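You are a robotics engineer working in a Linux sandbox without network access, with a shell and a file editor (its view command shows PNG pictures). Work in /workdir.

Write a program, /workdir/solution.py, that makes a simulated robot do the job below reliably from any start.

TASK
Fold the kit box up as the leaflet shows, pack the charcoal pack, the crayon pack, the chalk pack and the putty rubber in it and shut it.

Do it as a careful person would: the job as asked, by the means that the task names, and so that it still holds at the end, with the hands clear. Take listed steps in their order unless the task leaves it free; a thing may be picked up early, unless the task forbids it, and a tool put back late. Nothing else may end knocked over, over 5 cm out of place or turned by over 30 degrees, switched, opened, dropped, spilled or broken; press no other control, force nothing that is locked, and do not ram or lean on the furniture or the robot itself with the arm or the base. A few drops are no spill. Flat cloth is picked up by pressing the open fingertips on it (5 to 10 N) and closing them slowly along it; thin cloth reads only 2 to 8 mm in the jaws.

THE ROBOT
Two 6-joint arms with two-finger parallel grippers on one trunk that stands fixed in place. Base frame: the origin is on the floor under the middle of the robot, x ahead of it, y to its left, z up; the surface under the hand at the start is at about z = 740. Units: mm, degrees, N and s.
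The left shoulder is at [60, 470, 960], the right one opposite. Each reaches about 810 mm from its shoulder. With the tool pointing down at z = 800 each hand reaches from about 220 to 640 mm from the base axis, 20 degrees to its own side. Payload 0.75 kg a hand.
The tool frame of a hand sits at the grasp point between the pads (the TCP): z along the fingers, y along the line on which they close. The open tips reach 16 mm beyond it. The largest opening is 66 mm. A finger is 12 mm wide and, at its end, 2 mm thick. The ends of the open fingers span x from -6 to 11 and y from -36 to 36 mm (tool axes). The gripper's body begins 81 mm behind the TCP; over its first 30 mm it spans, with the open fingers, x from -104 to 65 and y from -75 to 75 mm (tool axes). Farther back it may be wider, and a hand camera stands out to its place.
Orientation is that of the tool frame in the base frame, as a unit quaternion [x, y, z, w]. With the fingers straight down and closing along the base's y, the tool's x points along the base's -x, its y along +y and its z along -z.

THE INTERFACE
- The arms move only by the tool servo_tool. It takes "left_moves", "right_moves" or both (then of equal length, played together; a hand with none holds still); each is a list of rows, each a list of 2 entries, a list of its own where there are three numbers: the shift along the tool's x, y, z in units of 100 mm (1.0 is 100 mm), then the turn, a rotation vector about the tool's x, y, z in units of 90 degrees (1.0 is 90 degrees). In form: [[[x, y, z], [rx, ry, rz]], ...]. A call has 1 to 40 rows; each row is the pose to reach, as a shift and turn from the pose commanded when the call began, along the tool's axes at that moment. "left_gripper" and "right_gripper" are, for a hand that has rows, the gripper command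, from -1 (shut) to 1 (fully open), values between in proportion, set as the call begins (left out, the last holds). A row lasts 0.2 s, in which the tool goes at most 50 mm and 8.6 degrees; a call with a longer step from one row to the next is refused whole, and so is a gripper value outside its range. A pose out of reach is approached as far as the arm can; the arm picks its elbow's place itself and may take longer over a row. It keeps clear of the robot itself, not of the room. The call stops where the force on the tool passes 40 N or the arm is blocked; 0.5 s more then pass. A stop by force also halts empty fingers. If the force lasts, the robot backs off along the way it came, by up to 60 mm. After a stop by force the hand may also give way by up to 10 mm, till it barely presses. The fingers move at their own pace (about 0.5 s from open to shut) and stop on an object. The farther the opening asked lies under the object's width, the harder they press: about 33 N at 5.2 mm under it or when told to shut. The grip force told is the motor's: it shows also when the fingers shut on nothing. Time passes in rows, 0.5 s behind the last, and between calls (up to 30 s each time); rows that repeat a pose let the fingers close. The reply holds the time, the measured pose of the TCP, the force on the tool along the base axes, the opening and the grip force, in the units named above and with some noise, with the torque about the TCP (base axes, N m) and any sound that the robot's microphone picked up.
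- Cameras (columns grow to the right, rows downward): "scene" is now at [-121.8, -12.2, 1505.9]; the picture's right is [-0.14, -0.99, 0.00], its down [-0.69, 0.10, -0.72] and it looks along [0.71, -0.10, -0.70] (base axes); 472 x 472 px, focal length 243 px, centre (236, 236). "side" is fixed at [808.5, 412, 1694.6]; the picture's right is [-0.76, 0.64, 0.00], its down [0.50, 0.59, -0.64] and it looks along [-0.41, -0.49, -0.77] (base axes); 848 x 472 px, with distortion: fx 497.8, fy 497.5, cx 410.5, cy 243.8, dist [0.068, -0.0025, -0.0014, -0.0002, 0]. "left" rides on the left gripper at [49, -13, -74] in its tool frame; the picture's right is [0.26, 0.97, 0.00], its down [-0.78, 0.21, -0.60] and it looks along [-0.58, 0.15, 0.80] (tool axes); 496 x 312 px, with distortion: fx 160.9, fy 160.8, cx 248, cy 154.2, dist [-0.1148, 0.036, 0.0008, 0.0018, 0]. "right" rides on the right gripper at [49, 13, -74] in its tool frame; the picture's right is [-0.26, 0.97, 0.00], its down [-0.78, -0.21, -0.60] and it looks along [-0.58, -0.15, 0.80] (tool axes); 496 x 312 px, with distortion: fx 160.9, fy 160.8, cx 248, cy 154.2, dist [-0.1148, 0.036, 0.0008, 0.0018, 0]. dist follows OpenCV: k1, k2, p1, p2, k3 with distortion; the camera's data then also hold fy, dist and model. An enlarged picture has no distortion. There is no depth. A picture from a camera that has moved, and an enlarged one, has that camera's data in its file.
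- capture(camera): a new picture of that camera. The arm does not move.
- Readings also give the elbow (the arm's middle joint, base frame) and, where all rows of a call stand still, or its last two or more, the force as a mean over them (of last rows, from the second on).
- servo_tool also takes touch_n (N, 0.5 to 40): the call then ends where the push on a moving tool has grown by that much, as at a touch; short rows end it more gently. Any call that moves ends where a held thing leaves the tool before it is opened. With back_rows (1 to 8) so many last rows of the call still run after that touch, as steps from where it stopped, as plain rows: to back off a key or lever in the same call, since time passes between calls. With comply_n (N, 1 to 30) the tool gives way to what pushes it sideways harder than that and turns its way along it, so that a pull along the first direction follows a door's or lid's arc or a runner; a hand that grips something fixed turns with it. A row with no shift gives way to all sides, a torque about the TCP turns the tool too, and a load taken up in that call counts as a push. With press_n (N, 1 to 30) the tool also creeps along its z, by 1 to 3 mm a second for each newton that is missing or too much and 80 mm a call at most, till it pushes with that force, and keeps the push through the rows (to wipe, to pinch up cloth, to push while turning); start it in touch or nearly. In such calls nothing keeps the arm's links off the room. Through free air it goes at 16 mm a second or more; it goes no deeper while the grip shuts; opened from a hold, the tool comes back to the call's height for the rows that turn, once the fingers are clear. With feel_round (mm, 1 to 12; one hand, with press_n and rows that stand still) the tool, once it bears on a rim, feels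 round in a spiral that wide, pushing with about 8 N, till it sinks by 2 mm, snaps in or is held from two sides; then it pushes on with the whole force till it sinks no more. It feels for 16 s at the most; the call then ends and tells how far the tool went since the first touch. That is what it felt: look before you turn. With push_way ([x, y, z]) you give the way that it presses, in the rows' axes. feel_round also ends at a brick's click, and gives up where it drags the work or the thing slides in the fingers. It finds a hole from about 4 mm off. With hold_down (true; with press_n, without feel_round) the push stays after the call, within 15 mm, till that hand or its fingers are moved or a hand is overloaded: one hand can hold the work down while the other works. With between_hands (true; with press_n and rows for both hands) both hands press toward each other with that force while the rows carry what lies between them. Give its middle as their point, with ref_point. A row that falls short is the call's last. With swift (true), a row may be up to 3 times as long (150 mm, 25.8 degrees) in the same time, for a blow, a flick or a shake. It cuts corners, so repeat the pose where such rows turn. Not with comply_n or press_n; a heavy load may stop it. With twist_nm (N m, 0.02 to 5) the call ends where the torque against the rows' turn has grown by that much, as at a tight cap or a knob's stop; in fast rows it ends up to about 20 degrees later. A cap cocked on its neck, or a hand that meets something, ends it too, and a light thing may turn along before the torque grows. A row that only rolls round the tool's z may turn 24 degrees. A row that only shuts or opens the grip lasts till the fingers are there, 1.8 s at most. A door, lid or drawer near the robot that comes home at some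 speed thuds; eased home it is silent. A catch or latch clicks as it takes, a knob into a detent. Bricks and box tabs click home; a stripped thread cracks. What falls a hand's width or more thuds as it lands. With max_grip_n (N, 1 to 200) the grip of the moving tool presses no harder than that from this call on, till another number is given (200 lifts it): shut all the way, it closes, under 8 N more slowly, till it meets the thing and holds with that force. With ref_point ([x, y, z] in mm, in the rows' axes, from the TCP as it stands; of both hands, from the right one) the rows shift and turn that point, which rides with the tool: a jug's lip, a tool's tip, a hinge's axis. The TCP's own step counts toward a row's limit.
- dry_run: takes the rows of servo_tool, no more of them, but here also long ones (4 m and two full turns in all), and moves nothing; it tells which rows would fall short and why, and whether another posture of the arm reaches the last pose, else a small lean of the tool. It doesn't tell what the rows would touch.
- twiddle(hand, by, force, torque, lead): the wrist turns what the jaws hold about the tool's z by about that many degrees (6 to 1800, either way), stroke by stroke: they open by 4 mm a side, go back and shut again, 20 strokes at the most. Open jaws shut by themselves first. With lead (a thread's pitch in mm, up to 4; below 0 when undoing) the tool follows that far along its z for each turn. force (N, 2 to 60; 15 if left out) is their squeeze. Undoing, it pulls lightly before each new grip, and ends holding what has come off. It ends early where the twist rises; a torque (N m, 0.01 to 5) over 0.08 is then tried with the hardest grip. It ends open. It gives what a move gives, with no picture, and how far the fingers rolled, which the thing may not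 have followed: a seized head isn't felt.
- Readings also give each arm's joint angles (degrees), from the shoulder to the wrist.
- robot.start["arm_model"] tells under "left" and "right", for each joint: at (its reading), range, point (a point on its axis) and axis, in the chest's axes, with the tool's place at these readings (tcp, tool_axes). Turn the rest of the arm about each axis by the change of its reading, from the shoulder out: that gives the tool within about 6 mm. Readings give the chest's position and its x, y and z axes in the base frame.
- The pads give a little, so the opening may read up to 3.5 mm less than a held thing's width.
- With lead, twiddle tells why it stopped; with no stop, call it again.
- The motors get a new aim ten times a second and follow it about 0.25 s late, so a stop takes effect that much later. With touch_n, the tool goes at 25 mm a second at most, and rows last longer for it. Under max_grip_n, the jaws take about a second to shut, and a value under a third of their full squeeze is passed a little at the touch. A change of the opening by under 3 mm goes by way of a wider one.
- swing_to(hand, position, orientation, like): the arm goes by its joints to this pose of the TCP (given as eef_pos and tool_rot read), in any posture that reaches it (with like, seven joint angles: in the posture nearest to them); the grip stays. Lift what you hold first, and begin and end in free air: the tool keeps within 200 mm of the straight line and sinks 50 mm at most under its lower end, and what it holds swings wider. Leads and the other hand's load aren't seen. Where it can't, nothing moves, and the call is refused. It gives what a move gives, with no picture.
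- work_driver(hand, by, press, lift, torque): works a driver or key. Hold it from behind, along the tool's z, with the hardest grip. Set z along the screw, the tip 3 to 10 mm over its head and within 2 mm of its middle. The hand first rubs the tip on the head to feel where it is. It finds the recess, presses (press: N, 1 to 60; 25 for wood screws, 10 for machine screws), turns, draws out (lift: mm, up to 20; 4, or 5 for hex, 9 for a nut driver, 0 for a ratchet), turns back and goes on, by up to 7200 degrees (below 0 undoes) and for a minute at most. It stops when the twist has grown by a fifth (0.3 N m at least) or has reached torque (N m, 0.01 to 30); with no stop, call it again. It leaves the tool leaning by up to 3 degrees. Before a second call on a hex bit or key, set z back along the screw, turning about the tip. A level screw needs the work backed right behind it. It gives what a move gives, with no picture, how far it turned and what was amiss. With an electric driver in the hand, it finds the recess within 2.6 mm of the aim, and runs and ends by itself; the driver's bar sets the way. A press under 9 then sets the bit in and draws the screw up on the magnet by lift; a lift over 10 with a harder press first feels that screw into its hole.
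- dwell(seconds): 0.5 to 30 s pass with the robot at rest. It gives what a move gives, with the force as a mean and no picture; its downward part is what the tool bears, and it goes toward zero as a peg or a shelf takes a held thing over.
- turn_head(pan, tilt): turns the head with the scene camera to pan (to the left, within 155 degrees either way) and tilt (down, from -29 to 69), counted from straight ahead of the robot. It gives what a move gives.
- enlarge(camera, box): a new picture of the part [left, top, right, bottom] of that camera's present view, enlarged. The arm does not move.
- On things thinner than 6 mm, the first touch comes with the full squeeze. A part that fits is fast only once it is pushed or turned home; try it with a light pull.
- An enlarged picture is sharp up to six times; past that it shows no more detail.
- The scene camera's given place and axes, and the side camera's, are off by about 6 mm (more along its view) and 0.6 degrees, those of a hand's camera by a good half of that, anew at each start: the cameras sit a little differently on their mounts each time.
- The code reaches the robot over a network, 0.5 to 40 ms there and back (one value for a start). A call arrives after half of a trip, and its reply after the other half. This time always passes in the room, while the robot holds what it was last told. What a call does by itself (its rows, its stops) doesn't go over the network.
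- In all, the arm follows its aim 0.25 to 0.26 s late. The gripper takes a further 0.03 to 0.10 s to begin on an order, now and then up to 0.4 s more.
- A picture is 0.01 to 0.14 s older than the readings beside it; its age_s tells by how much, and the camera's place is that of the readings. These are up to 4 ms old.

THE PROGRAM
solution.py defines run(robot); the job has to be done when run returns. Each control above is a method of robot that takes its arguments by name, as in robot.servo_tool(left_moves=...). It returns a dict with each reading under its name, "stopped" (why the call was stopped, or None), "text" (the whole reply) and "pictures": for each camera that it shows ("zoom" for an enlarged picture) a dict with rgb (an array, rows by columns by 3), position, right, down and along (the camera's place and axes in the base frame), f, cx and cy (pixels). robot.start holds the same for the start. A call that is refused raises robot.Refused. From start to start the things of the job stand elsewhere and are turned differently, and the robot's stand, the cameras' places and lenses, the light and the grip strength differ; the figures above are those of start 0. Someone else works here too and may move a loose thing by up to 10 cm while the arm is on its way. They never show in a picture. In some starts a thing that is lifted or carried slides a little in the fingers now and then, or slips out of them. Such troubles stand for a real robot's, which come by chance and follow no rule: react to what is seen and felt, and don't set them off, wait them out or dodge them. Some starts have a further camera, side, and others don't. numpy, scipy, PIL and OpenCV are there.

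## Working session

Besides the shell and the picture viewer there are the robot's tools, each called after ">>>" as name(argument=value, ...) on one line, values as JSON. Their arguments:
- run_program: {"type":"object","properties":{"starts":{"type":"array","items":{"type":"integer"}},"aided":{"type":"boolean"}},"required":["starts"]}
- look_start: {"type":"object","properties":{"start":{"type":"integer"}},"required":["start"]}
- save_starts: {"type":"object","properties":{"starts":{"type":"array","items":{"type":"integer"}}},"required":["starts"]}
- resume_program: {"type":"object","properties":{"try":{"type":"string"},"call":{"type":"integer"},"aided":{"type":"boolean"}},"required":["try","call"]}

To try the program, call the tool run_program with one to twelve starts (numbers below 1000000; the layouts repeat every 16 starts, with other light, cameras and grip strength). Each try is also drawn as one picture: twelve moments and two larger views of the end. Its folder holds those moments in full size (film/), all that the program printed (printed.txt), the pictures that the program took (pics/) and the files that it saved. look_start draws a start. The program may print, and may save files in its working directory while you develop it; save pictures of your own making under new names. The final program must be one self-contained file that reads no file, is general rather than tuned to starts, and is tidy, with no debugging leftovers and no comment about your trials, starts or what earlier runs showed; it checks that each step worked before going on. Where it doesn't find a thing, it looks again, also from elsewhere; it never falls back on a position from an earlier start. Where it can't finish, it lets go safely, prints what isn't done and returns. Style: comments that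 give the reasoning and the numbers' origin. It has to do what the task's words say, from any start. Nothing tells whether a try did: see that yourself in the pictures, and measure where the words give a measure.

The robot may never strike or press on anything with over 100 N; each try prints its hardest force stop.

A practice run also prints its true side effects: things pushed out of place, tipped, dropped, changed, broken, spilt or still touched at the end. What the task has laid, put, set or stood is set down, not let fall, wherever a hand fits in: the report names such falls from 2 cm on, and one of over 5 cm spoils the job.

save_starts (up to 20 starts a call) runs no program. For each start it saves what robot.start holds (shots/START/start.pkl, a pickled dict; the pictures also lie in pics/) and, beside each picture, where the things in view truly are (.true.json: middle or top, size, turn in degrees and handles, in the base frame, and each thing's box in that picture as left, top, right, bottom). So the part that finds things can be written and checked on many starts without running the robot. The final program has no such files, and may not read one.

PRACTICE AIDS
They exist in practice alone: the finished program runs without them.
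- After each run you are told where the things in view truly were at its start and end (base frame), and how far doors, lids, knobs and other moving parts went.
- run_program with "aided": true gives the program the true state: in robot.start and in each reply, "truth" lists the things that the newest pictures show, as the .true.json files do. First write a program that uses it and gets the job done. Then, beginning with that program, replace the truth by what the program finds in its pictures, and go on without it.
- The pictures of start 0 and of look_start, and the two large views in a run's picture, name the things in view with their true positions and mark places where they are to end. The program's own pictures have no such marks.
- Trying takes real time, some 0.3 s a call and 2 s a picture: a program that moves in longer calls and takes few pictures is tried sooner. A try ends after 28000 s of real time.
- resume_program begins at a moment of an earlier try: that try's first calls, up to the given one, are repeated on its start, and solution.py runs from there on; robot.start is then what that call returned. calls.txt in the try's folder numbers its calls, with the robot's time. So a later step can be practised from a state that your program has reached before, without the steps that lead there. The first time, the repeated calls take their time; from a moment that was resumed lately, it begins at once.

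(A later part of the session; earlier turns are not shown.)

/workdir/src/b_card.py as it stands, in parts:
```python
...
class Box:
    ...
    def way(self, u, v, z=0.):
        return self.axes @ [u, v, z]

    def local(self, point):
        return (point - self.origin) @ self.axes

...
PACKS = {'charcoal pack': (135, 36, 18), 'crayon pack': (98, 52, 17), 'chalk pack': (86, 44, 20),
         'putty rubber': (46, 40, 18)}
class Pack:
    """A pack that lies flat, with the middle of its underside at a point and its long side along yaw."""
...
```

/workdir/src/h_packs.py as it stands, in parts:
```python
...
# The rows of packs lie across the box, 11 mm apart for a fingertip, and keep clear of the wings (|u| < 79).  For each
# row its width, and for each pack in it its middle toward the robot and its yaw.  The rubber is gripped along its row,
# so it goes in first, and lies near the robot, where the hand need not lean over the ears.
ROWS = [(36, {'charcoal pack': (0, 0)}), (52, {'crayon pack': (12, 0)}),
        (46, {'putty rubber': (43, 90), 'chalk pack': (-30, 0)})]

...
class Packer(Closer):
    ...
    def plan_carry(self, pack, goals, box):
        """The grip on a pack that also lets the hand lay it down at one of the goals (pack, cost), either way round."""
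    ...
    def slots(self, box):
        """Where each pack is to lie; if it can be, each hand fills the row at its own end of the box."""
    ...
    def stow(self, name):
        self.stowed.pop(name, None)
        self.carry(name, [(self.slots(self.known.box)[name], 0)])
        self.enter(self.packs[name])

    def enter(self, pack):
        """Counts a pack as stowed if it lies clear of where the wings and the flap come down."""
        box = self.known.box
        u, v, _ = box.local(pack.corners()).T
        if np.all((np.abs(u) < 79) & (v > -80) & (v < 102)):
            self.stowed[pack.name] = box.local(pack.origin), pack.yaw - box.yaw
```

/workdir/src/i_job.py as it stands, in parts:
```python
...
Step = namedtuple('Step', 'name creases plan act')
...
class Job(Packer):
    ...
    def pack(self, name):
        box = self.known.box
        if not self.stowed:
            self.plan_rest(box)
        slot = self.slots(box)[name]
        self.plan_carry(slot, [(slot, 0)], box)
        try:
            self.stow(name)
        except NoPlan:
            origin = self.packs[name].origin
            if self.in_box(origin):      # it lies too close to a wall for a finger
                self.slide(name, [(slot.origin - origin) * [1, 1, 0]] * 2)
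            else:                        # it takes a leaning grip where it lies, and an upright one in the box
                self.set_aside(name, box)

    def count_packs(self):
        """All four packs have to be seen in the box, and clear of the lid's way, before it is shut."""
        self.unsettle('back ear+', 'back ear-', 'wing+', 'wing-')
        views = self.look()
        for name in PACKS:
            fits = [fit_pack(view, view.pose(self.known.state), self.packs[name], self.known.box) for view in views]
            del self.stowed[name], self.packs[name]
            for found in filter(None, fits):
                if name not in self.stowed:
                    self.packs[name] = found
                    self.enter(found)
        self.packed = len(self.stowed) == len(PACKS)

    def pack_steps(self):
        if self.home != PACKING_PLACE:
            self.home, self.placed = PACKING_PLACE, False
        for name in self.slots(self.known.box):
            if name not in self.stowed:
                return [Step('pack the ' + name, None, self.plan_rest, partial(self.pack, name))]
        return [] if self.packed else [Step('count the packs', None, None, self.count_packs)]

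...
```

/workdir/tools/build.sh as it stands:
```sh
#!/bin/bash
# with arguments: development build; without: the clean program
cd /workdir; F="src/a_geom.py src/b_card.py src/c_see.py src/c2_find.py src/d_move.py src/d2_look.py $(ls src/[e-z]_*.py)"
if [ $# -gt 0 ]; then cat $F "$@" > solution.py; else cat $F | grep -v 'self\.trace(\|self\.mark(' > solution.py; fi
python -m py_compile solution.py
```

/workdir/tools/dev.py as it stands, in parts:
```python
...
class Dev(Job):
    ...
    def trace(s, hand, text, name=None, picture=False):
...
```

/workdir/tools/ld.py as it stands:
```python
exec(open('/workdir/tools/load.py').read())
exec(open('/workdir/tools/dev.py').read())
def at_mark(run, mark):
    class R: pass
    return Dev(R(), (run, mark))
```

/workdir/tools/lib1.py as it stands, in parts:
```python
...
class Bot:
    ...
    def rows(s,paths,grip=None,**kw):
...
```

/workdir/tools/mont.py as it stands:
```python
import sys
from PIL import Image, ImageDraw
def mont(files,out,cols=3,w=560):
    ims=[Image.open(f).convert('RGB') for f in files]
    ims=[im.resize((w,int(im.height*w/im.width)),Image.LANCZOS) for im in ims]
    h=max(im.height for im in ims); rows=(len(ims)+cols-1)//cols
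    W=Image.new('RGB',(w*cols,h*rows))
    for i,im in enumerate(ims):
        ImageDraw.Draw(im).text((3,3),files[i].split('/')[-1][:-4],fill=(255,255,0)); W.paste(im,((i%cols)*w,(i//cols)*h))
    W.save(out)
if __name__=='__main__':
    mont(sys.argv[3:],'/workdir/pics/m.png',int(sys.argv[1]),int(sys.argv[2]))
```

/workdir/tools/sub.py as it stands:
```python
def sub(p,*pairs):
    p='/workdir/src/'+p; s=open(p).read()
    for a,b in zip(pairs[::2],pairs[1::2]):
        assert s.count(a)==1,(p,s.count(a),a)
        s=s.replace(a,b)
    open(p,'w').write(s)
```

```bash
cd /workdir; export OMP_NUM_THREADS=1 OPENBLAS_NUM_THREADS=1; python - <<'E'
exec(open('/workdir/tools/sub.py').read())
sub('h_packs.py','''# row its width, and for each pack in it its middle toward the robot and its yaw.  The rubber is gripped along its row,
# so it goes in first, and lies near the robot, where the hand need not lean over the ears.
''','''# row its width, and for each pack in it its middle toward the robot and its yaw.  Next to an ear the rubber has to be
# gripped along its row, so it has a gap on that side too, and lies near the robot, where the hand need not lean.
''',"{'putty rubber': (43, 90), 'chalk pack': (-30, 0)}","{'chalk pack': (-30, 0), 'putty rubber': (45, 90)}")
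sub('i_job.py','''        slot = self.slots(box)[name]
        self.plan_carry(slot, [(slot, 0)], box)
        try:
            self.stow(name)
''','''        slots = self.slots(box)
        slot = slots[name]
        try:
            self.plan_carry(slot, [(slot, 0)], box)
        except NoPlan:                   # a pack that has slid in the fingers may be in the way; it is then laid anew
            astray = [other for other, (place, _) in self.stowed.items()
                      if np.linalg.norm((place - box.local(slots[other].origin))[:2]) > 4]
            if not astray:
                raise
            del self.stowed[astray[-1]]
            return
        try:
            self.stow(name)
''','''        for name in self.slots(self.known.box):
            if name not in self.stowed:
                return [Step('pack''','''        for name in PACKS:
            if name not in self.stowed:
                return [Step('pack''')
E
cat > /tmp/slot2.py <<'E'
exec(open('/workdir/tools/ld.py').read())
import re,glob
for run in sorted(glob.glob('/workdir/runs/080_*')):
    tr=open(run+'/trace.txt').read()
    m=int(re.findall(r'== (\d+) .* pack the putty',tr)[0]); d=at_mark(os.path.basename(run),m); d.failures=0
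    box=d.known.box; out=run[-3:]; d.rows=ROWS if d.rows[0][0]==36 else ROWS[::-1]
    S=d.slots(box); near=-np.sign(box.way(1,0)[0])
    for n in ('charcoal pack','crayon pack'): d.packs[n]=S[n]; d.enter(S[n])
    p=d.plan_carry(d.packs['chalk pack'],[(S['chalk pack'],0)],box) if 'chalk pack' in d.packs else None
    out+=f" chalk lean {np.degrees(np.arccos(-p.stations[1][0].R[2,2])):.0f} {p.hand.name}"
    for off in (0,4,8,12):
        d.packs['chalk pack']=Pack('chalk pack',S['chalk pack'].origin+off*near*box.way(1,0),box.yaw); d.enter(d.packs['chalk pack'])
        try:
            p=d.plan_carry(d.packs['putty rubber'],[(S['putty rubber'],0)],box); put=p.stations[1][0]
            out+=f" [{off}: {'u' if abs(put.R[:,1]@box.way(1,0))>.7 else 'v'} lean {np.degrees(np.arccos(-put.R[2,2])):.0f}]"
        except NoPlan:
            d.stow=lambda n:print('stow?',n)
            d.pack('putty rubber'); out+=f' [{off}: none -> {[s.name for s in d.pack_steps()]}]'
    print(out,flush=True)
E
python /tmp/slot2.py
```

```text
461 chalk lean 0 right [0: u lean 0] [4: u lean 0] [8: none -> ['pack the chalk pack']] [12: none -> ['pack the chalk pack']]
462 chalk lean 10 right [0: u lean 0] [4: u lean 0] [8: none -> ['pack the chalk pack']] [12: none -> ['pack the chalk pack']]
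463 chalk lean 0 right [0: u lean 0] [4: u lean 0] [8: none -> ['pack the chalk pack']] [12: none -> ['pack the chalk pack']]
464 chalk lean 0 right [0: u lean 0] [4: u lean 0] [8: none -> ['pack the chalk pack']] [12: none -> ['pack the chalk pack']]
465 chalk lean 10 right [0: u lean 0] [4: u lean 0] [8: none -> ['pack the chalk pack']] [12: none -> ['pack the chalk pack']]
466 chalk lean 10 right [0: u lean 0] [4: u lean 0] [8: none -> ['pack the chalk pack']] [12: none -> ['pack the chalk pack']]
467 chalk lean 0 right [0: v lean 0] [4: v lean 0] [8: v lean 0] [12: v lean 0]
468 chalk lean 10 right [0: u lean 0] [4: u lean 0] [8: none -> ['pack the chalk pack']] [12: none -> ['pack the chalk pack']]
473 chalk lean 0 right [0: u lean 0] [4: u lean 0] [8: v lean 20] [12: v lean 20]
474 chalk lean 10 right [0: u lean 20] [4: v lean 20] [8: v lean 20] [12: v lean 20]
475 chalk lean 0 right [0: u lean 0] [4: u lean 0] [8: none -> ['pack the chalk pack']] [12: none -> ['pack the chalk pack']]
476 chalk lean 10 right [0: u lean 0] [4: u lean 0] [8: none -> ['pack the chalk pack']] [12: none -> ['pack the chalk pack']]
```

```bash
cd /workdir; tools/build.sh; awk 'length>120' solution.py | wc -l; diff old/solution_081.py solution.py
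```

```text
0
1941,1942c1941,1942
< # row its width, and for each pack in it its middle toward the robot and its yaw.  The rubber is gripped along its row,
< # so it goes in first, and lies near the robot, where the hand need not lean over the ears.
---
> # row its width, and for each pack in it its middle toward the robot and its yaw.  Next to an ear the rubber has to be
> # gripped along its row, so it has a gap on that side too, and lies near the robot, where the hand need not lean.
1944c1944
<         (46, {'putty rubber': (43, 90), 'chalk pack': (-30, 0)})]
---
>         (46, {'chalk pack': (-30, 0), 'putty rubber': (45, 90)})]
2258,2259c2258,2268
<         slot = self.slots(box)[name]
<         self.plan_carry(slot, [(slot, 0)], box)
---
>         slots = self.slots(box)
>         slot = slots[name]
>         try:
>             self.plan_carry(slot, [(slot, 0)], box)
>         except NoPlan:                   # a pack that has slid in the fingers may be in the way; it is then laid anew
>             astray = [other for other, (place, _) in self.stowed.items()
>                       if np.linalg.norm((place - box.local(slots[other].origin))[:2]) > 4]
>             if not astray:
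>                 raise
>             del self.stowed[astray[-1]]
>             return
2285c2294
<         for name in self.slots(self.known.box):
---
>         for name in PACKS:
```

>>> run_program(starts=[489,490,491,492,493,494,495,496,497,498,499,500])

```text
start 489: the program ran to its end; ended at 1866 s after 877 calls; force stops 1, the hardest at 40 N; side effects: none; picture: runs/082_start489/film.png
truly, at the start (base frame, mm): kit box middle [380.0, -148.0, 741.0], turned 170.0 degrees; charcoal pack middle [292.0, 291.0, 749.0], turned 125.0 degrees; kit box inside top [379.0, -149.0, 743.0], turned 170.0 degrees; crayon pack middle [406.0, 206.0, 748.0], turned 108.0 degrees; chalk pack middle [541.0, -398.0, 750.0], turned 122.0 degrees; putty rubber middle [538.0, -517.0, 749.0], turned 169.0 degrees; kit box right front ear middle [282.0, 0.0, 741.0], turned to -0.0 degrees (shut 90.0, open 0.0); kit box wall top middle [408.0, 8.0, 741.0], turned to -0.0 degrees (shut 90.0, open 0.0); kit box front wall middle [403.0, -21.0, 741.0], turned to -0.0 degrees (shut 90.0, open 0.0); kit box inner wall middle [414.0, 37.0, 741.0], turned to 0.0 degrees (shut 90.0, open 0.0); kit box back wall middle [356.0, -274.0, 741.0], turned to -0.0 degrees (shut 90.0, open 0.0); kit box right side middle [259.0, -125.0, 741.0], turned to 0.0 degrees (shut 90.0, open 0.0); kit box lid middle [334.0, -395.0, 741.0], turned to 0.0 degrees (shut 90.0, open 0.0); kit box left back ear middle [477.0, -295.0, 741.0], turned to 0.0 degrees (shut 90.0, open 0.0); kit box right back ear middle [236.0, -251.0, 741.0], turned to 0.0 degrees (shut 90.0, open 0.0); kit box left lid wing middle [444.0, -419.0, 741.0], turned to 0.0 degrees (shut 90.0, open 0.0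)
truly, at the end (base frame, mm): kit box middle [407.0, 35.0, 741.0], turned 180.0 degrees; charcoal pack middle [410.0, 81.0, 752.0], turned 179.0 degrees; kit box inside top [407.0, 34.0, 743.0], turned 180.0 degrees; crayon pack middle [392.0, 29.0, 751.0], turned 0.0 degrees; chalk pack middle [437.0, -34.0, 753.0], turned -180.0 degrees; putty rubber middle [360.0, -38.0, 752.0], turned -91.0 degrees
truly, parts that move: kit box right front ear turns from 90 (shut) to 0 (open) degrees: -0 at the start, -68.2 to 150.1 on the way, 89.6 at the end; kit box wall top turns from 90 (shut) to 0 (open) degrees: -0 at the start, -0 to 98.2 on the way, 89.4 at the end; kit box front wall turns from 90 (shut) to 0 (open) degrees: -0 at the start, -1 to 90.5 on the way, 89.5 at the end; kit box inner wall turns from 90 (shut) to 0 (open) degrees: 0 at the start, 0 to 111.4 on the way, 89.9 at the end; kit box back wall turns from 90 (shut) to 0 (open) degrees: -0 at the start, -0.7 to 90.5 on the way, 90 at the end; kit box right side turns from 90 (shut) to 0 (open) degrees: 0 at the start, 0 to 157.8 on the way, 89.3 at the end; kit box lid turns from 90 (shut) to 0 (open) degrees: 0 at the start, -3.4 to 91 on the way, 91 at the end; kit box left back ear turns from 90 (shut) to 0 (open) degrees: 0 at the start, -71.3 to 147.1 on the way, 89.7 at the end
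move the crayon pack: the pack is not in the left hand
between steps: stopped in row 13 (right hand): the force on the tool passed its limit at 40 N (the readings are from after the stop); the commanded pose is now the measured one
The box is packed and shut.

start 490: the program ran to its end; ended at 1888 s after 888 calls; force stops 0; side effects: none; picture: runs/082_start490/film.png
truly, at the start (base frame, mm): kit box middle [420.0, 89.0, 741.0], turned 162.0 degrees; charcoal pack middle [320.0, 415.0, 749.0], turned 95.0 degrees; kit box inside top [420.0, 88.0, 743.0], turned 162.0 degrees; crayon pack middle [468.0, 417.0, 748.0], turned 105.0 degrees; chalk pack middle [437.0, -373.0, 750.0], turned -15.0 degrees; putty rubber middle [661.0, -302.0, 749.0], turned 65.0 degrees; kit box lid middle [345.0, -150.0, 741.0], turned to 0.0 degrees (shut 90.0, open 0.0); kit box right lid wing middle [236.0, -120.0, 741.0], turned to 0.0 degrees (shut 90.0, open 0.0); kit box back wall middle [382.0, -33.0, 741.0], turned to -0.0 degrees (shut 90.0, open 0.0); kit box left lid wing middle [451.0, -188.0, 741.0], turned to 0.0 degrees (shut 90.0, open 0.0); kit box lid flap middle [309.0, -263.0, 741.0], turned to 0.0 degrees (shut 90.0, open 0.0); kit box right back ear middle [265.0, 5.0, 741.0], turned to 0.0 degrees (shut 90.0, open 0.0); kit box right front ear middle [341.0, 248.0, 741.0], turned to -0.0 degrees (shut 90.0, open 0.0); kit box left back ear middle [499.0, -69.0, 741.0], turned to 0.0 degrees (shut 90.0, open 0.0); kit box front wall middle [459.0, 212.0, 741.0], turned to -0.0 degrees (shut 90.0, open 0.0); kit box right side middle [303.0, 126.0, 741.0], turned to 0.0 degrees (shut 90.0, open 0.0)
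truly, at the end (base frame, mm): kit box middle [412.0, 34.0, 741.0], turned -180.0 degrees; charcoal pack middle [405.0, 82.0, 752.0], turned -1.0 degrees; kit box inside top [412.0, 32.0, 743.0], turned -180.0 degrees; crayon pack middle [398.0, 27.0, 751.0], turned 0.0 degrees; chalk pack middle [440.0, -36.0, 753.0], turned 1.0 degrees; putty rubber middle [368.0, -34.0, 752.0], turned 90.0 degrees
truly, parts that move: kit box lid turns from 90 (shut) to 0 (open) degrees: 0 at the start, -3.3 to 91.6 on the way, 91.6 at the end; kit box right lid wing turns from 90 (shut) to 0 (open) degrees: 0 at the start, 0 to 163.8 on the way, 96.4 at the end; kit box back wall turns from 90 (shut) to 0 (open) degrees: -0 at the start, -0.3 to 90.5 on the way, 90 at the end; kit box left lid wing turns from 90 (shut) to 0 (open) degrees: 0 at the start, 0 to 171 on the way, 100.4 at the end; kit box lid flap turns from 90 (shut) to 0 (open) degrees: 0 at the start, 0 to 132.9 on the way, 88.6 at the end; kit box right back ear turns from 90 (shut) to 0 (open) degrees: 0 at the start, -53.1 to 148.1 on the way, 89.6 at the end; kit box right front ear turns from 90 (shut) to 0 (open) degrees: -0 at the start, -53.1 to 148.9 on the way, 89.6 at the end; kit box left back ear turns from 90 (shut) to 0 (open) degrees: 0 at the start, -70.8 to 147.4 on the way, 89.6 at the end
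pack the crayon pack: the pack is not in the left hand
The box is packed and shut.

start 491: the program ran to its end; ended at 1762 s after 841 calls; force stops 0; side effects: none; picture: runs/082_start491/film.png
truly, at the start (base frame, mm): kit box middle [368.0, 75.0, 741.0], turned 173.0 degrees; charcoal pack middle [419.0, 408.0, 749.0], turned -75.0 degrees; kit box inside top [367.0, 73.0, 743.0], turned 173.0 degrees; crayon pack middle [590.0, 366.0, 748.0], turned 27.0 degrees; chalk pack middle [543.0, -333.0, 750.0], turned -97.0 degrees; putty rubber middle [280.0, -412.0, 749.0], turned 144.0 degrees; kit box front wall middle [383.0, 202.0, 741.0], turned to -0.0 degrees (shut 90.0, open 0.0); kit box back wall middle [353.0, -53.0, 741.0], turned to -0.0 degrees (shut 90.0, open 0.0); kit box wall top middle [386.0, 232.0, 741.0], turned to -0.0 degrees (shut 90.0, open 0.0); kit box lid middle [338.0, -175.0, 741.0], turned to 0.0 degrees (shut 90.0, open 0.0); kit box inner wall middle [390.0, 261.0, 741.0], turned to -0.0 degrees (shut 90.0, open 0.0); kit box right front ear middle [260.0, 216.0, 741.0], turned to -0.0 degrees (shut 90.0, open 0.0); kit box right back ear middle [231.0, -38.0, 741.0], turned to 0.0 degrees (shut 90.0, open 0.0); kit box right lid wing middle [226.0, -165.0, 741.0], turned to 0.0 degrees (shut 90.0, open 0.0); kit box left back ear middle [475.0, -66.0, 741.0], turned to 0.0 degrees (shut 90.0, open 0.0); kit box left front ear middle [505.0, 187.0, 741.0], turned to -0.0 degrees (shut 90.0, open 0.0)
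truly, at the end (base frame, mm): kit box middle [409.0, 31.0, 741.0], turned -179.0 degrees; charcoal pack middle [409.0, 82.0, 752.0], turned 1.0 degrees; kit box inside top [409.0, 29.0, 743.0], turned -179.0 degrees; crayon pack middle [391.0, 23.0, 751.0], turned 1.0 degrees; chalk pack middle [442.0, -37.0, 753.0], turned -178.0 degrees; putty rubber middle [364.0, -38.0, 752.0], turned 91.0 degrees
truly, parts that move: kit box front wall turns from 90 (shut) to 0 (open) degrees: -0 at the start, -1 to 90.5 on the way, 89.5 at the end; kit box back wall turns from 90 (shut) to 0 (open) degrees: -0 at the start, -0.6 to 90.5 on the way, 87.7 at the end; kit box wall top turns from 90 (shut) to 0 (open) degrees: -0 at the start, -1.2 to 97.3 on the way, 91.2 at the end; kit box lid turns from 90 (shut) to 0 (open) degrees: 0 at the start, -3.4 to 92.8 on the way, 92.8 at the end; kit box inner wall turns from 90 (shut) to 0 (open) degrees: -0 at the start, -0 to 110 on the way, 88 at the end; kit box right front ear turns from 90 (shut) to 0 (open) degrees: -0 at the start, -49 to 148 on the way, 89.6 at the end; kit box right back ear turns from 90 (shut) to 0 (open) degrees: 0 at the start, -48.9 to 149.2 on the way, 89.5 at the end; kit box right lid wing turns from 90 (shut) to 0 (open) degrees: 0 at the start, 0 to 165.3 on the way, 97.8 at the end
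move the charcoal pack: the pack is not in the left hand
solution.py:746: RuntimeWarning: invalid value encountered in cast
  corners = np.int32((view.pixels(pose, trial.corners()) - low) / step * 16)
The box is packed and shut.

start 492: the program ran to its end; ended at 1675 s after 779 calls; force stops 2, the hardest at 40 N; side effects: none; picture: runs/082_start492/film.png
truly, at the start (base frame, mm): kit box middle [316.0, 138.0, 741.0], turned -172.0 degrees; charcoal pack middle [310.0, 456.0, 749.0], turned 72.0 degrees; kit box inside top [316.0, 136.0, 743.0], turned -172.0 degrees; crayon pack middle [545.0, 149.0, 748.0], turned -88.0 degrees; chalk pack middle [290.0, -330.0, 750.0], turned 137.0 degrees; putty rubber middle [321.0, -476.0, 749.0], turned 137.0 degrees; kit box front wall middle [299.0, 265.0, 741.0], turned to -0.0 degrees (shut 90.0, open 0.0); kit box left front ear middle [421.0, 281.0, 741.0], turned to -0.0 degrees (shut 90.0, open 0.0); kit box left side middle [438.0, 154.0, 741.0], turned to 0.0 degrees (shut 90.0, open 0.0); kit box wall top middle [295.0, 295.0, 741.0], turned to -0.0 degrees (shut 90.0, open 0.0); kit box right lid wing middle [238.0, -130.0, 741.0], turned to 0.0 degrees (shut 90.0, open 0.0); kit box inner wall middle [291.0, 324.0, 741.0], turned to 0.0 degrees (shut 90.0, open 0.0); kit box lid middle [349.0, -111.0, 741.0], turned to 0.0 degrees (shut 90.0, open 0.0); kit box right back ear middle [211.0, -5.0, 741.0], turned to 0.0 degrees (shut 90.0, open 0.0); kit box back wall middle [333.0, 11.0, 741.0], turned to -0.0 degrees (shut 90.0, open 0.0); kit box right front ear middle [177.0, 248.0, 741.0], turned to -0.0 degrees (shut 90.0, open 0.0)
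truly, at the end (base frame, mm): kit box middle [401.0, 33.0, 741.0], turned -179.0 degrees; charcoal pack middle [398.0, 82.0, 752.0], turned 0.0 degrees; kit box inside top [401.0, 32.0, 743.0], turned -179.0 degrees; crayon pack middle [386.0, 24.0, 751.0], turned -179.0 degrees; chalk pack middle [433.0, -37.0, 753.0], turned -179.0 degrees; putty rubber middle [356.0, -41.0, 752.0], turned 91.0 degrees
truly, parts that move: kit box front wall turns from 90 (shut) to 0 (open) degrees: -0 at the start, -1.4 to 90.8 on the way, 89.5 at the end; kit box left front ear turns from 90 (shut) to 0 (open) degrees: -0 at the start, -73.2 to 149.9 on the way, 89.6 at the end; kit box left side turns from 90 (shut) to 0 (open) degrees: 0 at the start, 0 to 159.3 on the way, 89.7 at the end; kit box wall top turns from 90 (shut) to 0 (open) degrees: -0 at the start, -0 to 98.5 on the way, 90 at the end; kit box right lid wing turns from 90 (shut) to 0 (open) degrees: 0 at the start, 0 to 166.1 on the way, 98 at the end; kit box inner wall turns from 90 (shut) to 0 (open) degrees: 0 at the start, 0 to 111.8 on the way, 89.2 at the end; kit box lid turns from 90 (shut) to 0 (open) degrees: 0 at the start, -3.4 to 93.5 on the way, 93.5 at the end; kit box right back ear turns from 90 (shut) to 0 (open) degrees: 0 at the start, -34 to 149.5 on the way, 89.5 at the end
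crack flap: stopped in row 2 (right hand): the force on the tool passed its limit at 40 N (the readings are from after the stop); the commanded pose is now the measured one
crack wing+: stopped in row 2 (right hand): the force on the tool passed its limit at 40 N (the readings are from after the stop); the commanded pose is now the measured one
The box is packed and shut.

start 493: the program ran to its end; ended at 1772 s after 847 calls; force stops 1, the hardest at 40 N; side effects: none; picture: runs/082_start493/film.png
truly, at the start (base frame, mm): kit box middle [373.0, -8.0, 741.0], turned -167.0 degrees; charcoal pack middle [252.0, 289.0, 749.0], turned 139.0 degrees; kit box inside top [374.0, -10.0, 743.0], turned -167.0 degrees; crayon pack middle [540.0, 289.0, 748.0], turned -119.0 degrees; chalk pack middle [427.0, -540.0, 750.0], turned 140.0 degrees; putty rubber middle [222.0, -330.0, 749.0], turned -21.0 degrees; kit box front wall middle [344.0, 117.0, 741.0], turned to -0.0 degrees (shut 90.0, open 0.0); kit box wall top middle [337.0, 146.0, 741.0], turned to -0.0 degrees (shut 90.0, open 0.0); kit box inner wall middle [330.0, 175.0, 741.0], turned to 0.0 degrees (shut 90.0, open 0.0); kit box lid middle [431.0, -252.0, 741.0], turned to 0.0 degrees (shut 90.0, open 0.0); kit box right lid wing middle [322.0, -282.0, 741.0], turned to 0.0 degrees (shut 90.0, open 0.0); kit box right front ear middle [224.0, 88.0, 741.0], turned to -0.0 degrees (shut 90.0, open 0.0); kit box left front ear middle [464.0, 144.0, 741.0], turned to -0.0 degrees (shut 90.0, open 0.0); kit box back wall middle [403.0, -133.0, 741.0], turned to -0.0 degrees (shut 90.0, open 0.0); kit box right back ear middle [283.0, -160.0, 741.0], turned to 0.0 degrees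 (shut 90.0, open 0.0); kit box lid flap middle [459.0, -368.0, 741.0], turned to 0.0 degrees (shut 90.0, open 0.0)
truly, at the end (base frame, mm): kit box middle [408.0, 41.0, 741.0], turned -178.0 degrees; charcoal pack middle [406.0, 89.0, 752.0], turned -179.0 degrees; kit box inside top [408.0, 39.0, 743.0], turned -178.0 degrees; crayon pack middle [394.0, 32.0, 751.0], turned -179.0 degrees; chalk pack middle [444.0, -28.0, 753.0], turned -177.0 degrees; putty rubber middle [364.0, -28.0, 752.0], turned 93.0 degrees
truly, parts that move: kit box front wall turns from 90 (shut) to 0 (open) degrees: -0 at the start, -1.1 to 91.1 on the way, 89.5 at the end; kit box wall top turns from 90 (shut) to 0 (open) degrees: -0 at the start, -1.3 to 98.1 on the way, 90.7 at the end; kit box inner wall turns from 90 (shut) to 0 (open) degrees: 0 at the start, 0 to 111.1 on the way, 88.5 at the end; kit box lid turns from 90 (shut) to 0 (open) degrees: 0 at the start, -3.1 to 91.4 on the way, 91.4 at the end; kit box right lid wing turns from 90 (shut) to 0 (open) degrees: 0 at the start, 0 to 155.1 on the way, 91.5 at the end; kit box right front ear turns from 90 (shut) to 0 (open) degrees: -0 at the start, -72.4 to 150.9 on the way, 89.6 at the end; kit box left front ear turns from 90 (shut) to 0 (open) degrees: -0 at the start, -64.4 to 147.6 on the way, 89.6 at the end; kit box back wall turns from 90 (shut) to 0 (open) degrees: -0 at the start, -1 to 90.5 on the way, 90.3 at the end
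move the charcoal pack: the pack is not in the left hand
crack flap: stopped in row 2 (right hand): the force on the tool passed its limit at 40 N (the readings are from after the stop); the commanded pose is now the measured one
The box is packed and shut.

start 494: the program ran to its end; ended at 2276 s after 971 calls; force stops 0; side effects: none; picture: runs/082_start494/film.png
truly, at the start (base frame, mm): kit box middle [289.0, 89.0, 741.0], turned -172.0 degrees; charcoal pack middle [420.0, 333.0, 749.0], turned 113.0 degrees; kit box inside top [290.0, 87.0, 743.0], turned -172.0 degrees; crayon pack middle [588.0, 266.0, 748.0], turned 69.0 degrees; chalk pack middle [471.0, -418.0, 750.0], turned -138.0 degrees; putty rubber middle [308.0, -384.0, 749.0], turned 37.0 degrees; kit box left front ear middle [393.0, 232.0, 741.0], turned to -0.0 degrees (shut 90.0, open 0.0); kit box left side middle [411.0, 106.0, 741.0], turned to 0.0 degrees (shut 90.0, open 0.0); kit box lid middle [325.0, -160.0, 741.0], turned to 0.0 degrees (shut 90.0, open 0.0); kit box left lid wing middle [437.0, -148.0, 741.0], turned to 0.0 degrees (shut 90.0, open 0.0); kit box front wall middle [271.0, 216.0, 741.0], turned to -0.0 degrees (shut 90.0, open 0.0); kit box lid flap middle [341.0, -277.0, 741.0], turned to 0.0 degrees (shut 90.0, open 0.0); kit box wall top middle [267.0, 245.0, 741.0], turned to -0.0 degrees (shut 90.0, open 0.0); kit box inner wall middle [263.0, 274.0, 741.0], turned to 0.0 degrees (shut 90.0, open 0.0); kit box right lid wing middle [213.0, -179.0, 741.0], turned to 0.0 degrees (shut 90.0, open 0.0); kit box back wall middle [307.0, -38.0, 741.0], turned to -0.0 degrees (shut 90.0, open 0.0)
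truly, at the end (base frame, mm): kit box middle [405.0, 76.0, 741.0], turned -180.0 degrees; charcoal pack middle [405.0, 138.0, 752.0], turned 170.0 degrees; kit box inside top [405.0, 75.0, 743.0], turned -180.0 degrees; crayon pack middle [391.0, 95.0, 751.0], turned -10.0 degrees; chalk pack middle [443.0, 40.0, 753.0], turned 25.0 degrees; putty rubber middle [342.0, 54.0, 752.0], turned 77.0 degrees
truly, parts that move: kit box left front ear turns from 90 (shut) to 0 (open) degrees: -0 at the start, -73.8 to 148.3 on the way, 89.6 at the end; kit box left side turns from 90 (shut) to 0 (open) degrees: 0 at the start, 0 to 159.5 on the way, 89.9 at the end; kit box lid turns from 90 (shut) to 0 (open) degrees: 0 at the start, -0.1 to 114.5 on the way, 67.2 at the end; kit box left lid wing turns from 90 (shut) to 0 (open) degrees: 0 at the start, 0 to 172 on the way, 102.3 at the end; kit box front wall turns from 90 (shut) to 0 (open) degrees: -0 at the start, -1.1 to 90.5 on the way, 89.5 at the end; kit box lid flap turns from 90 (shut) to 0 (open) degrees: 0 at the start, 0 to 134.9 on the way, 79.1 at the end; kit box wall top turns from 90 (shut) to 0 (open) degrees: -0 at the start, -0 to 97.8 on the way, 91.2 at the end; kit box inner wall turns from 90 (shut) to 0 (open) degrees: 0 at the start, 0 to 111.4 on the way, 88.1 at the end
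move the charcoal pack: the pack is not in the left hand
between steps: there is no place where the hands can shut the lid
between steps: there is no place where the hands can shut the lid
between steps: there is no place where the hands can shut the lid
between steps: there is no place where the hands can shut the lid
between steps: there is no place where the hands can shut the lid
between steps: there is no place where the hands can shut the lid
between steps: there is no place where the hands can shut the lid
between steps: there is no place where the hands can shut the lid
between steps: there is no place where the hands can shut the lid
between steps: there is no place where the hands can shut the lid
Not done: shut the lid, and what comes after that.

start 495: the program ran to its end; ended at 1878 s after 867 calls; force stops 0; side effects: none; picture: runs/082_start495/film.png
truly, at the start (base frame, mm): kit box middle [326.0, 1.0, 741.0], turned -157.0 degrees; charcoal pack middle [565.0, 436.0, 749.0], turned 178.0 degrees; kit box inside top [327.0, 0.0, 743.0], turned -157.0 degrees; crayon pack middle [408.0, 352.0, 748.0], turned -4.0 degrees; chalk pack middle [343.0, -496.0, 750.0], turned -168.0 degrees; putty rubber middle [572.0, -407.0, 749.0], turned 71.0 degrees; kit box right back ear middle [263.0, -164.0, 741.0], turned to 0.0 degrees (shut 90.0, open 0.0); kit box back wall middle [377.0, -117.0, 741.0], turned to -0.0 degrees (shut 90.0, open 0.0); kit box front wall middle [276.0, 119.0, 741.0], turned to -0.0 degrees (shut 90.0, open 0.0); kit box wall top middle [265.0, 147.0, 741.0], turned to -0.0 degrees (shut 90.0, open 0.0); kit box left front ear middle [390.0, 167.0, 741.0], turned to -0.0 degrees (shut 90.0,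 open 0.0); kit box inner wall middle [253.0, 174.0, 741.0], turned to 0.0 degrees (shut 90.0, open 0.0); kit box right lid wing middle [322.0, -278.0, 741.0], turned to 0.0 degrees (shut 90.0, open 0.0); kit box lid middle [425.0, -230.0, 741.0], turned to 0.0 degrees (shut 90.0, open 0.0); kit box right side middle [213.0, -47.0, 741.0], turned to 0.0 degrees (shut 90.0, open 0.0); kit box left side middle [440.0, 49.0, 741.0], turned to 0.0 degrees (shut 90.0, open 0.0)
truly, at the end (base frame, mm): kit box middle [413.0, 30.0, 741.0], turned 179.0 degrees; charcoal pack middle [413.0, 80.0, 752.0], turned 179.0 degrees; kit box inside top [413.0, 28.0, 743.0], turned 179.0 degrees; crayon pack middle [403.0, 23.0, 751.0], turned -2.0 degrees; chalk pack middle [444.0, -41.0, 753.0], turned -1.0 degrees; putty rubber middle [367.0, -37.0, 752.0], turned 89.0 degrees
truly, parts that move: kit box right back ear turns from 90 (shut) to 0 (open) degrees: 0 at the start, -70 to 149.4 on the way, 89.8 at the end; kit box back wall turns from 90 (shut) to 0 (open) degrees: -0 at the start, -0.9 to 90.5 on the way, 90.2 at the end; kit box front wall turns from 90 (shut) to 0 (open) degrees: -0 at the start, -0.2 to 90.5 on the way, 89.5 at the end; kit box wall top turns from 90 (shut) to 0 (open) degrees: -0 at the start, -1.1 to 97.5 on the way, 90.7 at the end; kit box left front ear turns from 90 (shut) to 0 (open) degrees: -0 at the start, -71.4 to 150.9 on the way, 89.6 at the end; kit box inner wall turns from 90 (shut) to 0 (open) degrees: 0 at the start, -0.1 to 111 on the way, 88.6 at the end; kit box right lid wing turns from 90 (shut) to 0 (open) degrees: 0 at the start, 0 to 159 on the way, 94 at the end; kit box lid turns from 90 (shut) to 0 (open) degrees: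 0 at the start, -3.5 to 91.2 on the way, 91.2 at the end
move the crayon pack: the pack is not in the left hand
The box is packed and shut.

start 496: the program ran to its end; ended at 1597 s after 741 calls; force stops 0; side effects: none; picture: runs/082_start496/film.png
truly, at the start (base frame, mm): kit box middle [452.0, -152.0, 741.0], turned -159.0 degrees; charcoal pack middle [364.0, 344.0, 749.0], turned 132.0 degrees; kit box inside top [452.0, -154.0, 743.0], turned -159.0 degrees; crayon pack middle [479.0, 149.0, 748.0], turned 43.0 degrees; chalk pack middle [350.0, -507.0, 750.0], turned 50.0 degrees; putty rubber middle [405.0, -616.0, 749.0], turned -128.0 degrees; kit box inner wall middle [386.0, 24.0, 741.0], turned to 0.0 degrees (shut 90.0, open 0.0); kit box wall top middle [396.0, -4.0, 741.0], turned to -0.0 degrees (shut 90.0, open 0.0); kit box front wall middle [407.0, -32.0, 741.0], turned to -0.0 degrees (shut 90.0, open 0.0); kit box right back ear middle [381.0, -315.0, 741.0], turned to 0.0 degrees (shut 90.0, open 0.0); kit box right front ear middle [292.0, -76.0, 741.0], turned to -0.0 degrees (shut 90.0, open 0.0); kit box right lid wing middle [435.0, -430.0, 741.0], turned to 0.0 degrees (shut 90.0, open 0.0); kit box back wall middle [497.0, -272.0, 741.0], turned to -0.0 degrees (shut 90.0, open 0.0); kit box lid middle [540.0, -387.0, 741.0], turned to 0.0 degrees (shut 90.0, open 0.0); kit box left front ear middle [522.0, 11.0, 741.0], turned to -0.0 degrees (shut 90.0, open 0.0); kit box right side middle [336.0, -195.0, 741.0], turned to 0.0 degrees (shut 90.0, open 0.0)
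truly, at the end (base frame, mm): kit box middle [404.0, 35.0, 741.0], turned -179.0 degrees; kit box inside top [404.0, 33.0, 743.0], turned -179.0 degrees; crayon pack middle [391.0, 26.0, 751.0], turned 1.0 degrees; chalk pack middle [437.0, -36.0, 753.0], turned -178.0 degrees; putty rubber middle [358.0, -34.0, 752.0], turned -90.0 degrees
truly, parts that move: kit box inner wall turns from 90 (shut) to 0 (open) degrees: 0 at the start, -0.1 to 111.8 on the way, 87.8 at the end; kit box wall top turns from 90 (shut) to 0 (open) degrees: -0 at the start, -0 to 97.8 on the way, 91.4 at the end; kit box front wall turns from 90 (shut) to 0 (open) degrees: -0 at the start, -0.2 to 91.2 on the way, 89.5 at the end; kit box right back ear turns from 90 (shut) to 0 (open) degrees: 0 at the start, -32 to 151.5 on the way, 89.5 at the end; kit box right front ear turns from 90 (shut) to 0 (open) degrees: -0 at the start, -32 to 149.7 on the way, 89.6 at the end; kit box right lid wing turns from 90 (shut) to 0 (open) degrees: 0 at the start, 0 to 162.9 on the way, 95.8 at the end; kit box back wall turns from 90 (shut) to 0 (open) degrees: -0 at the start, -0.4 to 90.5 on the way, 87.6 at the end; kit box lid turns from 90 (shut) to 0 (open) degrees: 0 at the start, -3.4 to 91.5 on the way, 90.9 at the end
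between steps: the box has been moved
solution.py:746: RuntimeWarning: invalid value encountered in cast
  corners = np.int32((view.pixels(pose, trial.corners()) - low) / step * 16)
The box is packed and shut.

start 497: the program ran to its end; ended at 1688 s after 771 calls; force stops 0; side effects: none; picture: runs/082_start497/film.png
truly, at the start (base frame, mm): kit box middle [428.0, 60.0, 741.0], turned 165.0 degrees; charcoal pack middle [541.0, 477.0, 749.0], turned 56.0 degrees; kit box inside top [428.0, 59.0, 743.0], turned 165.0 degrees; crayon pack middle [349.0, 317.0, 748.0], turned 73.0 degrees; chalk pack middle [408.0, -410.0, 750.0], turned -133.0 degrees; putty rubber middle [597.0, -128.0, 749.0], turned -60.0 degrees; kit box back wall middle [395.0, -64.0, 741.0], turned to -0.0 degrees (shut 90.0, open 0.0); kit box lid middle [363.0, -182.0, 741.0], turned to 0.0 degrees (shut 90.0, open 0.0); kit box right back ear middle [277.0, -31.0, 741.0], turned to 0.0 degrees (shut 90.0, open 0.0); kit box right lid wing middle [253.0, -156.0, 741.0], turned to 0.0 degrees (shut 90.0, open 0.0); kit box right front ear middle [343.0, 215.0, 741.0], turned to -0.0 degrees (shut 90.0, open 0.0); kit box left back ear middle [514.0, -95.0, 741.0], turned to 0.0 degrees (shut 90.0, open 0.0); kit box left lid wing middle [471.0, -215.0, 741.0], turned to 0.0 degrees (shut 90.0, open 0.0); kit box front wall middle [462.0, 184.0, 741.0], turned to -0.0 degrees (shut 90.0, open 0.0); kit box wall top middle [470.0, 213.0, 741.0], turned to -0.0 degrees (shut 90.0, open 0.0); kit box right side middle [310.0, 92.0, 741.0], turned to 0.0 degrees (shut 90.0, open 0.0)
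truly, at the end (base frame, mm): kit box middle [412.0, 40.0, 741.0], turned -179.0 degrees; charcoal pack middle [408.0, 89.0, 752.0], turned 1.0 degrees; kit box inside top [412.0, 39.0, 743.0], turned -179.0 degrees; crayon pack middle [401.0, 30.0, 751.0], turned 1.0 degrees; chalk pack middle [446.0, -31.0, 753.0], turned -176.0 degrees; putty rubber middle [367.0, -34.0, 752.0], turned -88.0 degrees
truly, parts that move: kit box back wall turns from 90 (shut) to 0 (open) degrees: -0 at the start, -0.2 to 90.5 on the way, 90.1 at the end; kit box lid turns from 90 (shut) to 0 (open) degrees: 0 at the start, -3.3 to 91 on the way, 91 at the end; kit box right back ear turns from 90 (shut) to 0 (open) degrees: 0 at the start, -35.2 to 149.8 on the way, 89.7 at the end; kit box right lid wing turns from 90 (shut) to 0 (open) degrees: 0 at the start, 0 to 156.4 on the way, 92.3 at the end; kit box right front ear turns from 90 (shut) to 0 (open) degrees: -0 at the start, -35.3 to 152.6 on the way, 89.6 at the end; kit box left back ear turns from 90 (shut) to 0 (open) degrees: 0 at the start, -71.2 to 148.3 on the way, 89.7 at the end; kit box left lid wing turns from 90 (shut) to 0 (open) degrees: 0 at the start, 0 to 170.8 on the way, 100.2 at the end; kit box front wall turns from 90 (shut) to 0 (open) degrees: -0 at the start, -1.1 to 90.8 on the way, 89.5 at the end
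The box is packed and shut.

start 498: the program ran to its end; ended at 1623 s after 761 calls; force stops 0; side effects: none; picture: runs/082_start498/film.png
truly, at the start (base frame, mm): kit box middle [378.0, 162.0, 741.0], turned 173.0 degrees; charcoal pack middle [260.0, 472.0, 749.0], turned -53.0 degrees; kit box inside top [377.0, 161.0, 743.0], turned 173.0 degrees; crayon pack middle [495.0, 479.0, 748.0], turned 158.0 degrees; chalk pack middle [435.0, -280.0, 750.0], turned 89.0 degrees; putty rubber middle [557.0, -20.0, 749.0], turned 165.0 degrees; kit box back wall middle [361.0, 35.0, 741.0], turned to -0.0 degrees (shut 90.0, open 0.0); kit box lid middle [345.0, -87.0, 741.0], turned to 0.0 degrees (shut 90.0, open 0.0); kit box right back ear middle [239.0, 52.0, 741.0], turned to 0.0 degrees (shut 90.0, open 0.0); kit box left back ear middle [483.0, 20.0, 741.0], turned to 0.0 degrees (shut 90.0, open 0.0); kit box right lid wing middle [232.0, -76.0, 741.0], turned to 0.0 degrees (shut 90.0, open 0.0); kit box wall top middle [398.0, 319.0, 741.0], turned to -0.0 degrees (shut 90.0, open 0.0); kit box inner wall middle [402.0, 348.0, 741.0], turned to 0.0 degrees (shut 90.0, open 0.0); kit box front wall middle [394.0, 290.0, 741.0], turned to -0.0 degrees (shut 90.0, open 0.0); kit box left lid wing middle [456.0, -105.0, 741.0], turned to 0.0 degrees (shut 90.0, open 0.0); kit box right front ear middle [272.0, 305.0, 741.0], turned to -0.0 degrees (shut 90.0, open 0.0)
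truly, at the end (base frame, mm): kit box middle [404.0, 34.0, 741.0], turned -180.0 degrees; charcoal pack middle [403.0, 81.0, 752.0], turned 180.0 degrees; kit box inside top [404.0, 33.0, 743.0], turned -180.0 degrees; crayon pack middle [391.0, 23.0, 751.0], turned -179.0 degrees; chalk pack middle [439.0, -39.0, 753.0], turned 0.0 degrees; putty rubber middle [360.0, -39.0, 752.0], turned -90.0 degrees
truly, parts that move: kit box back wall turns from 90 (shut) to 0 (open) degrees: -0 at the start, -0.4 to 90.5 on the way, 90.3 at the end; kit box lid turns from 90 (shut) to 0 (open) degrees: 0 at the start, -3.3 to 91.7 on the way, 91.7 at the end; kit box right back ear turns from 90 (shut) to 0 (open) degrees: 0 at the start, -60.6 to 147.9 on the way, 89.8 at the end; kit box left back ear turns from 90 (shut) to 0 (open) degrees: 0 at the start, -70.6 to 147.3 on the way, 89.8 at the end; kit box right lid wing turns from 90 (shut) to 0 (open) degrees: 0 at the start, 0 to 172 on the way, 100.2 at the end; kit box wall top turns from 90 (shut) to 0 (open) degrees: -0 at the start, -1 to 98.1 on the way, 90.3 at the end; kit box inner wall turns from 90 (shut) to 0 (open) degrees: 0 at the start, 0 to 111.9 on the way, 89 at the end; kit box front wall turns from 90 (shut) to 0 (open) degrees: -0 at the start, -0.2 to 90.8 on the way, 89.5 at the end
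The box is packed and shut.

start 499: the program ran to its end; ended at 1663 s after 764 calls; force stops 1, the hardest at 40 N; side effects: none; picture: runs/082_start499/film.png
truly, at the start (base frame, mm): kit box middle [463.0, 29.0, 741.0], turned 12.0 degrees; charcoal pack middle [487.0, 541.0, 749.0], turned -103.0 degrees; kit box inside top [463.0, 31.0, 743.0], turned 12.0 degrees; crayon pack middle [621.0, 513.0, 748.0], turned 96.0 degrees; chalk pack middle [477.0, -360.0, 750.0], turned 108.0 degrees; putty rubber middle [284.0, -278.0, 749.0], turned 82.0 degrees; kit box left front ear middle [369.0, -121.0, 741.0], turned to -0.0 degrees (shut 90.0, open 0.0); kit box left side middle [343.0, 3.0, 741.0], turned to 0.0 degrees (shut 90.0, open 0.0); kit box left lid wing middle [300.0, 255.0, 741.0], turned to 0.0 degrees (shut 90.0, open 0.0); kit box lid middle [411.0, 275.0, 741.0], turned to 0.0 degrees (shut 90.0, open 0.0); kit box front wall middle [490.0, -96.0, 741.0], turned to -0.0 degrees (shut 90.0, open 0.0); kit box left back ear middle [316.0, 128.0, 741.0], turned to 0.0 degrees (shut 90.0, open 0.0); kit box back wall middle [436.0, 155.0, 741.0], turned to -0.0 degrees (shut 90.0, open 0.0); kit box wall top middle [496.0, -126.0, 741.0], turned to -0.0 degrees (shut 90.0, open 0.0); kit box inner wall middle [502.0, -154.0, 741.0], turned to 0.0 degrees (shut 90.0, open 0.0); kit box lid flap middle [386.0, 391.0, 741.0], turned to 0.0 degrees (shut 90.0, open 0.0)
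truly, at the end (base frame, mm): kit box middle [410.0, -32.0, 741.0], turned -1.0 degrees; charcoal pack middle [404.0, 45.0, 752.0], turned 179.0 degrees; kit box inside top [410.0, -30.0, 743.0], turned -1.0 degrees; crayon pack middle [394.0, -11.0, 751.0], turned -1.0 degrees; chalk pack middle [436.0, -74.0, 753.0], turned -2.0 degrees; putty rubber middle [357.0, -73.0, 752.0], turned 91.0 degrees
truly, parts that move: kit box left front ear turns from 90 (shut) to 0 (open) degrees: -0 at the start, -27.9 to 148.8 on the way, 89.6 at the end; kit box left side turns from 90 (shut) to 0 (open) degrees: 0 at the start, 0 to 146.8 on the way, 89.4 at the end; kit box left lid wing turns from 90 (shut) to 0 (open) degrees: 0 at the start, 0 to 165.6 on the way, 97.9 at the end; kit box lid turns from 90 (shut) to 0 (open) degrees: 0 at the start, -3.3 to 92.4 on the way, 92.3 at the end; kit box front wall turns from 90 (shut) to 0 (open) degrees: -0 at the start, -0.2 to 90.6 on the way, 89.5 at the end; kit box left back ear turns from 90 (shut) to 0 (open) degrees: 0 at the start, -27.9 to 149 on the way, 89.5 at the end; kit box back wall turns from 90 (shut) to 0 (open) degrees: -0 at the start, -0.4 to 90.5 on the way, 87.7 at the end; kit box wall top turns from 90 (shut) to 0 (open) degrees: -0 at the start, -0.4 to 97.8 on the way, 89.9 at the end
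crack side-: stopped in row 2 (right hand): the force on the tool passed its limit at 40 N (the readings are from after the stop); the commanded pose is now the measured one
The box is packed and shut.

start 500: the program ran to its end; ended at 1868 s after 861 calls; force stops 1, the hardest at 40 N; side effects: none; picture: runs/082_start500/film.png
truly, at the start (base frame, mm): kit box middle [412.0, 35.0, 741.0], turned -165.0 degrees; charcoal pack middle [512.0, 430.0, 749.0], turned -65.0 degrees; kit box inside top [413.0, 33.0, 743.0], turned -165.0 degrees; crayon pack middle [650.0, 365.0, 748.0], turned 138.0 degrees; chalk pack middle [631.0, -557.0, 750.0], turned 45.0 degrees; putty rubber middle [500.0, -499.0, 749.0], turned 42.0 degrees; kit box front wall middle [378.0, 158.0, 741.0], turned to -0.0 degrees (shut 90.0, open 0.0); kit box right front ear middle [260.0, 125.0, 741.0], turned to -0.0 degrees (shut 90.0, open 0.0); kit box wall top middle [370.0, 187.0, 741.0], turned to -0.0 degrees (shut 90.0, open 0.0); kit box inner wall middle [362.0, 215.0, 741.0], turned to 0.0 degrees (shut 90.0, open 0.0); kit box right side middle [294.0, 2.0, 741.0], turned to 0.0 degrees (shut 90.0, open 0.0); kit box right lid wing middle [371.0, -241.0, 741.0], turned to 0.0 degrees (shut 90.0, open 0.0); kit box right back ear middle [328.0, -121.0, 741.0], turned to 0.0 degrees (shut 90.0, open 0.0); kit box lid middle [479.0, -207.0, 741.0], turned to 0.0 degrees (shut 90.0, open 0.0); kit box left front ear middle [497.0, 190.0, 741.0], turned to -0.0 degrees (shut 90.0, open 0.0); kit box back wall middle [447.0, -89.0, 741.0], turned to -0.0 degrees (shut 90.0, open 0.0)
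truly, at the end (base frame, mm): kit box middle [413.0, 34.0, 741.0], turned 179.0 degrees; charcoal pack middle [412.0, 82.0, 752.0], turned 179.0 degrees; kit box inside top [413.0, 33.0, 743.0], turned 179.0 degrees; crayon pack middle [403.0, 25.0, 751.0], turned 179.0 degrees; chalk pack middle [445.0, -39.0, 753.0], turned 0.0 degrees; putty rubber middle [364.0, -37.0, 752.0], turned 90.0 degrees
truly, parts that move: kit box front wall turns from 90 (shut) to 0 (open) degrees: -0 at the start, -0.2 to 90.5 on the way, 89.5 at the end; kit box right front ear turns from 90 (shut) to 0 (open) degrees: -0 at the start, -47.8 to 153.3 on the way, 89.6 at the end; kit box wall top turns from 90 (shut) to 0 (open) degrees: -0 at the start, -1.5 to 97.3 on the way, 91 at the end; kit box inner wall turns from 90 (shut) to 0 (open) degrees: 0 at the start, 0 to 111.3 on the way, 88.3 at the end; kit box right side turns from 90 (shut) to 0 (open) degrees: 0 at the start, 0 to 151.7 on the way, 89.4 at the end; kit box right lid wing turns from 90 (shut) to 0 (open) degrees: 0 at the start, 0 to 163.4 on the way, 96 at the end; kit box right back ear turns from 90 (shut) to 0 (open) degrees: 0 at the start, -47.8 to 150.6 on the way, 89.6 at the end; kit box lid turns from 90 (shut) to 0 (open) degrees: 0 at the start, -3.4 to 91.9 on the way, 91.9 at the end
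crack wing+: stopped in row 2 (right hand): the force on the tool passed its limit at 40 N (the readings are from after the stop); the commanded pose is now the measured one
The box is packed and shut.
```

```bash
cd /workdir; cp solution.py old/solution_082.py; cp -r src old/src_082; cd runs/082_start494; ls pics/*_zoom.png | sed 's/.*\///; s/_.*//' | sort -n | tail -32 | tr '\n' ' '; cd ../..; python tools/mont.py 6 300 $(ls runs/082_start494/pics/*_zoom.png | sed 's/.*\///; s/_.*//' | sort -n | tail -28 | head -18 | sed 's|.*|runs/082_start494/pics/&_zoom.png|')
```

```text
575 581 596 602 617 624 639 646 660 667 682 689 700 763 770 785 791 802 809 823 830 856 869 885 899 914 928 944 962 976 993 1009 
```

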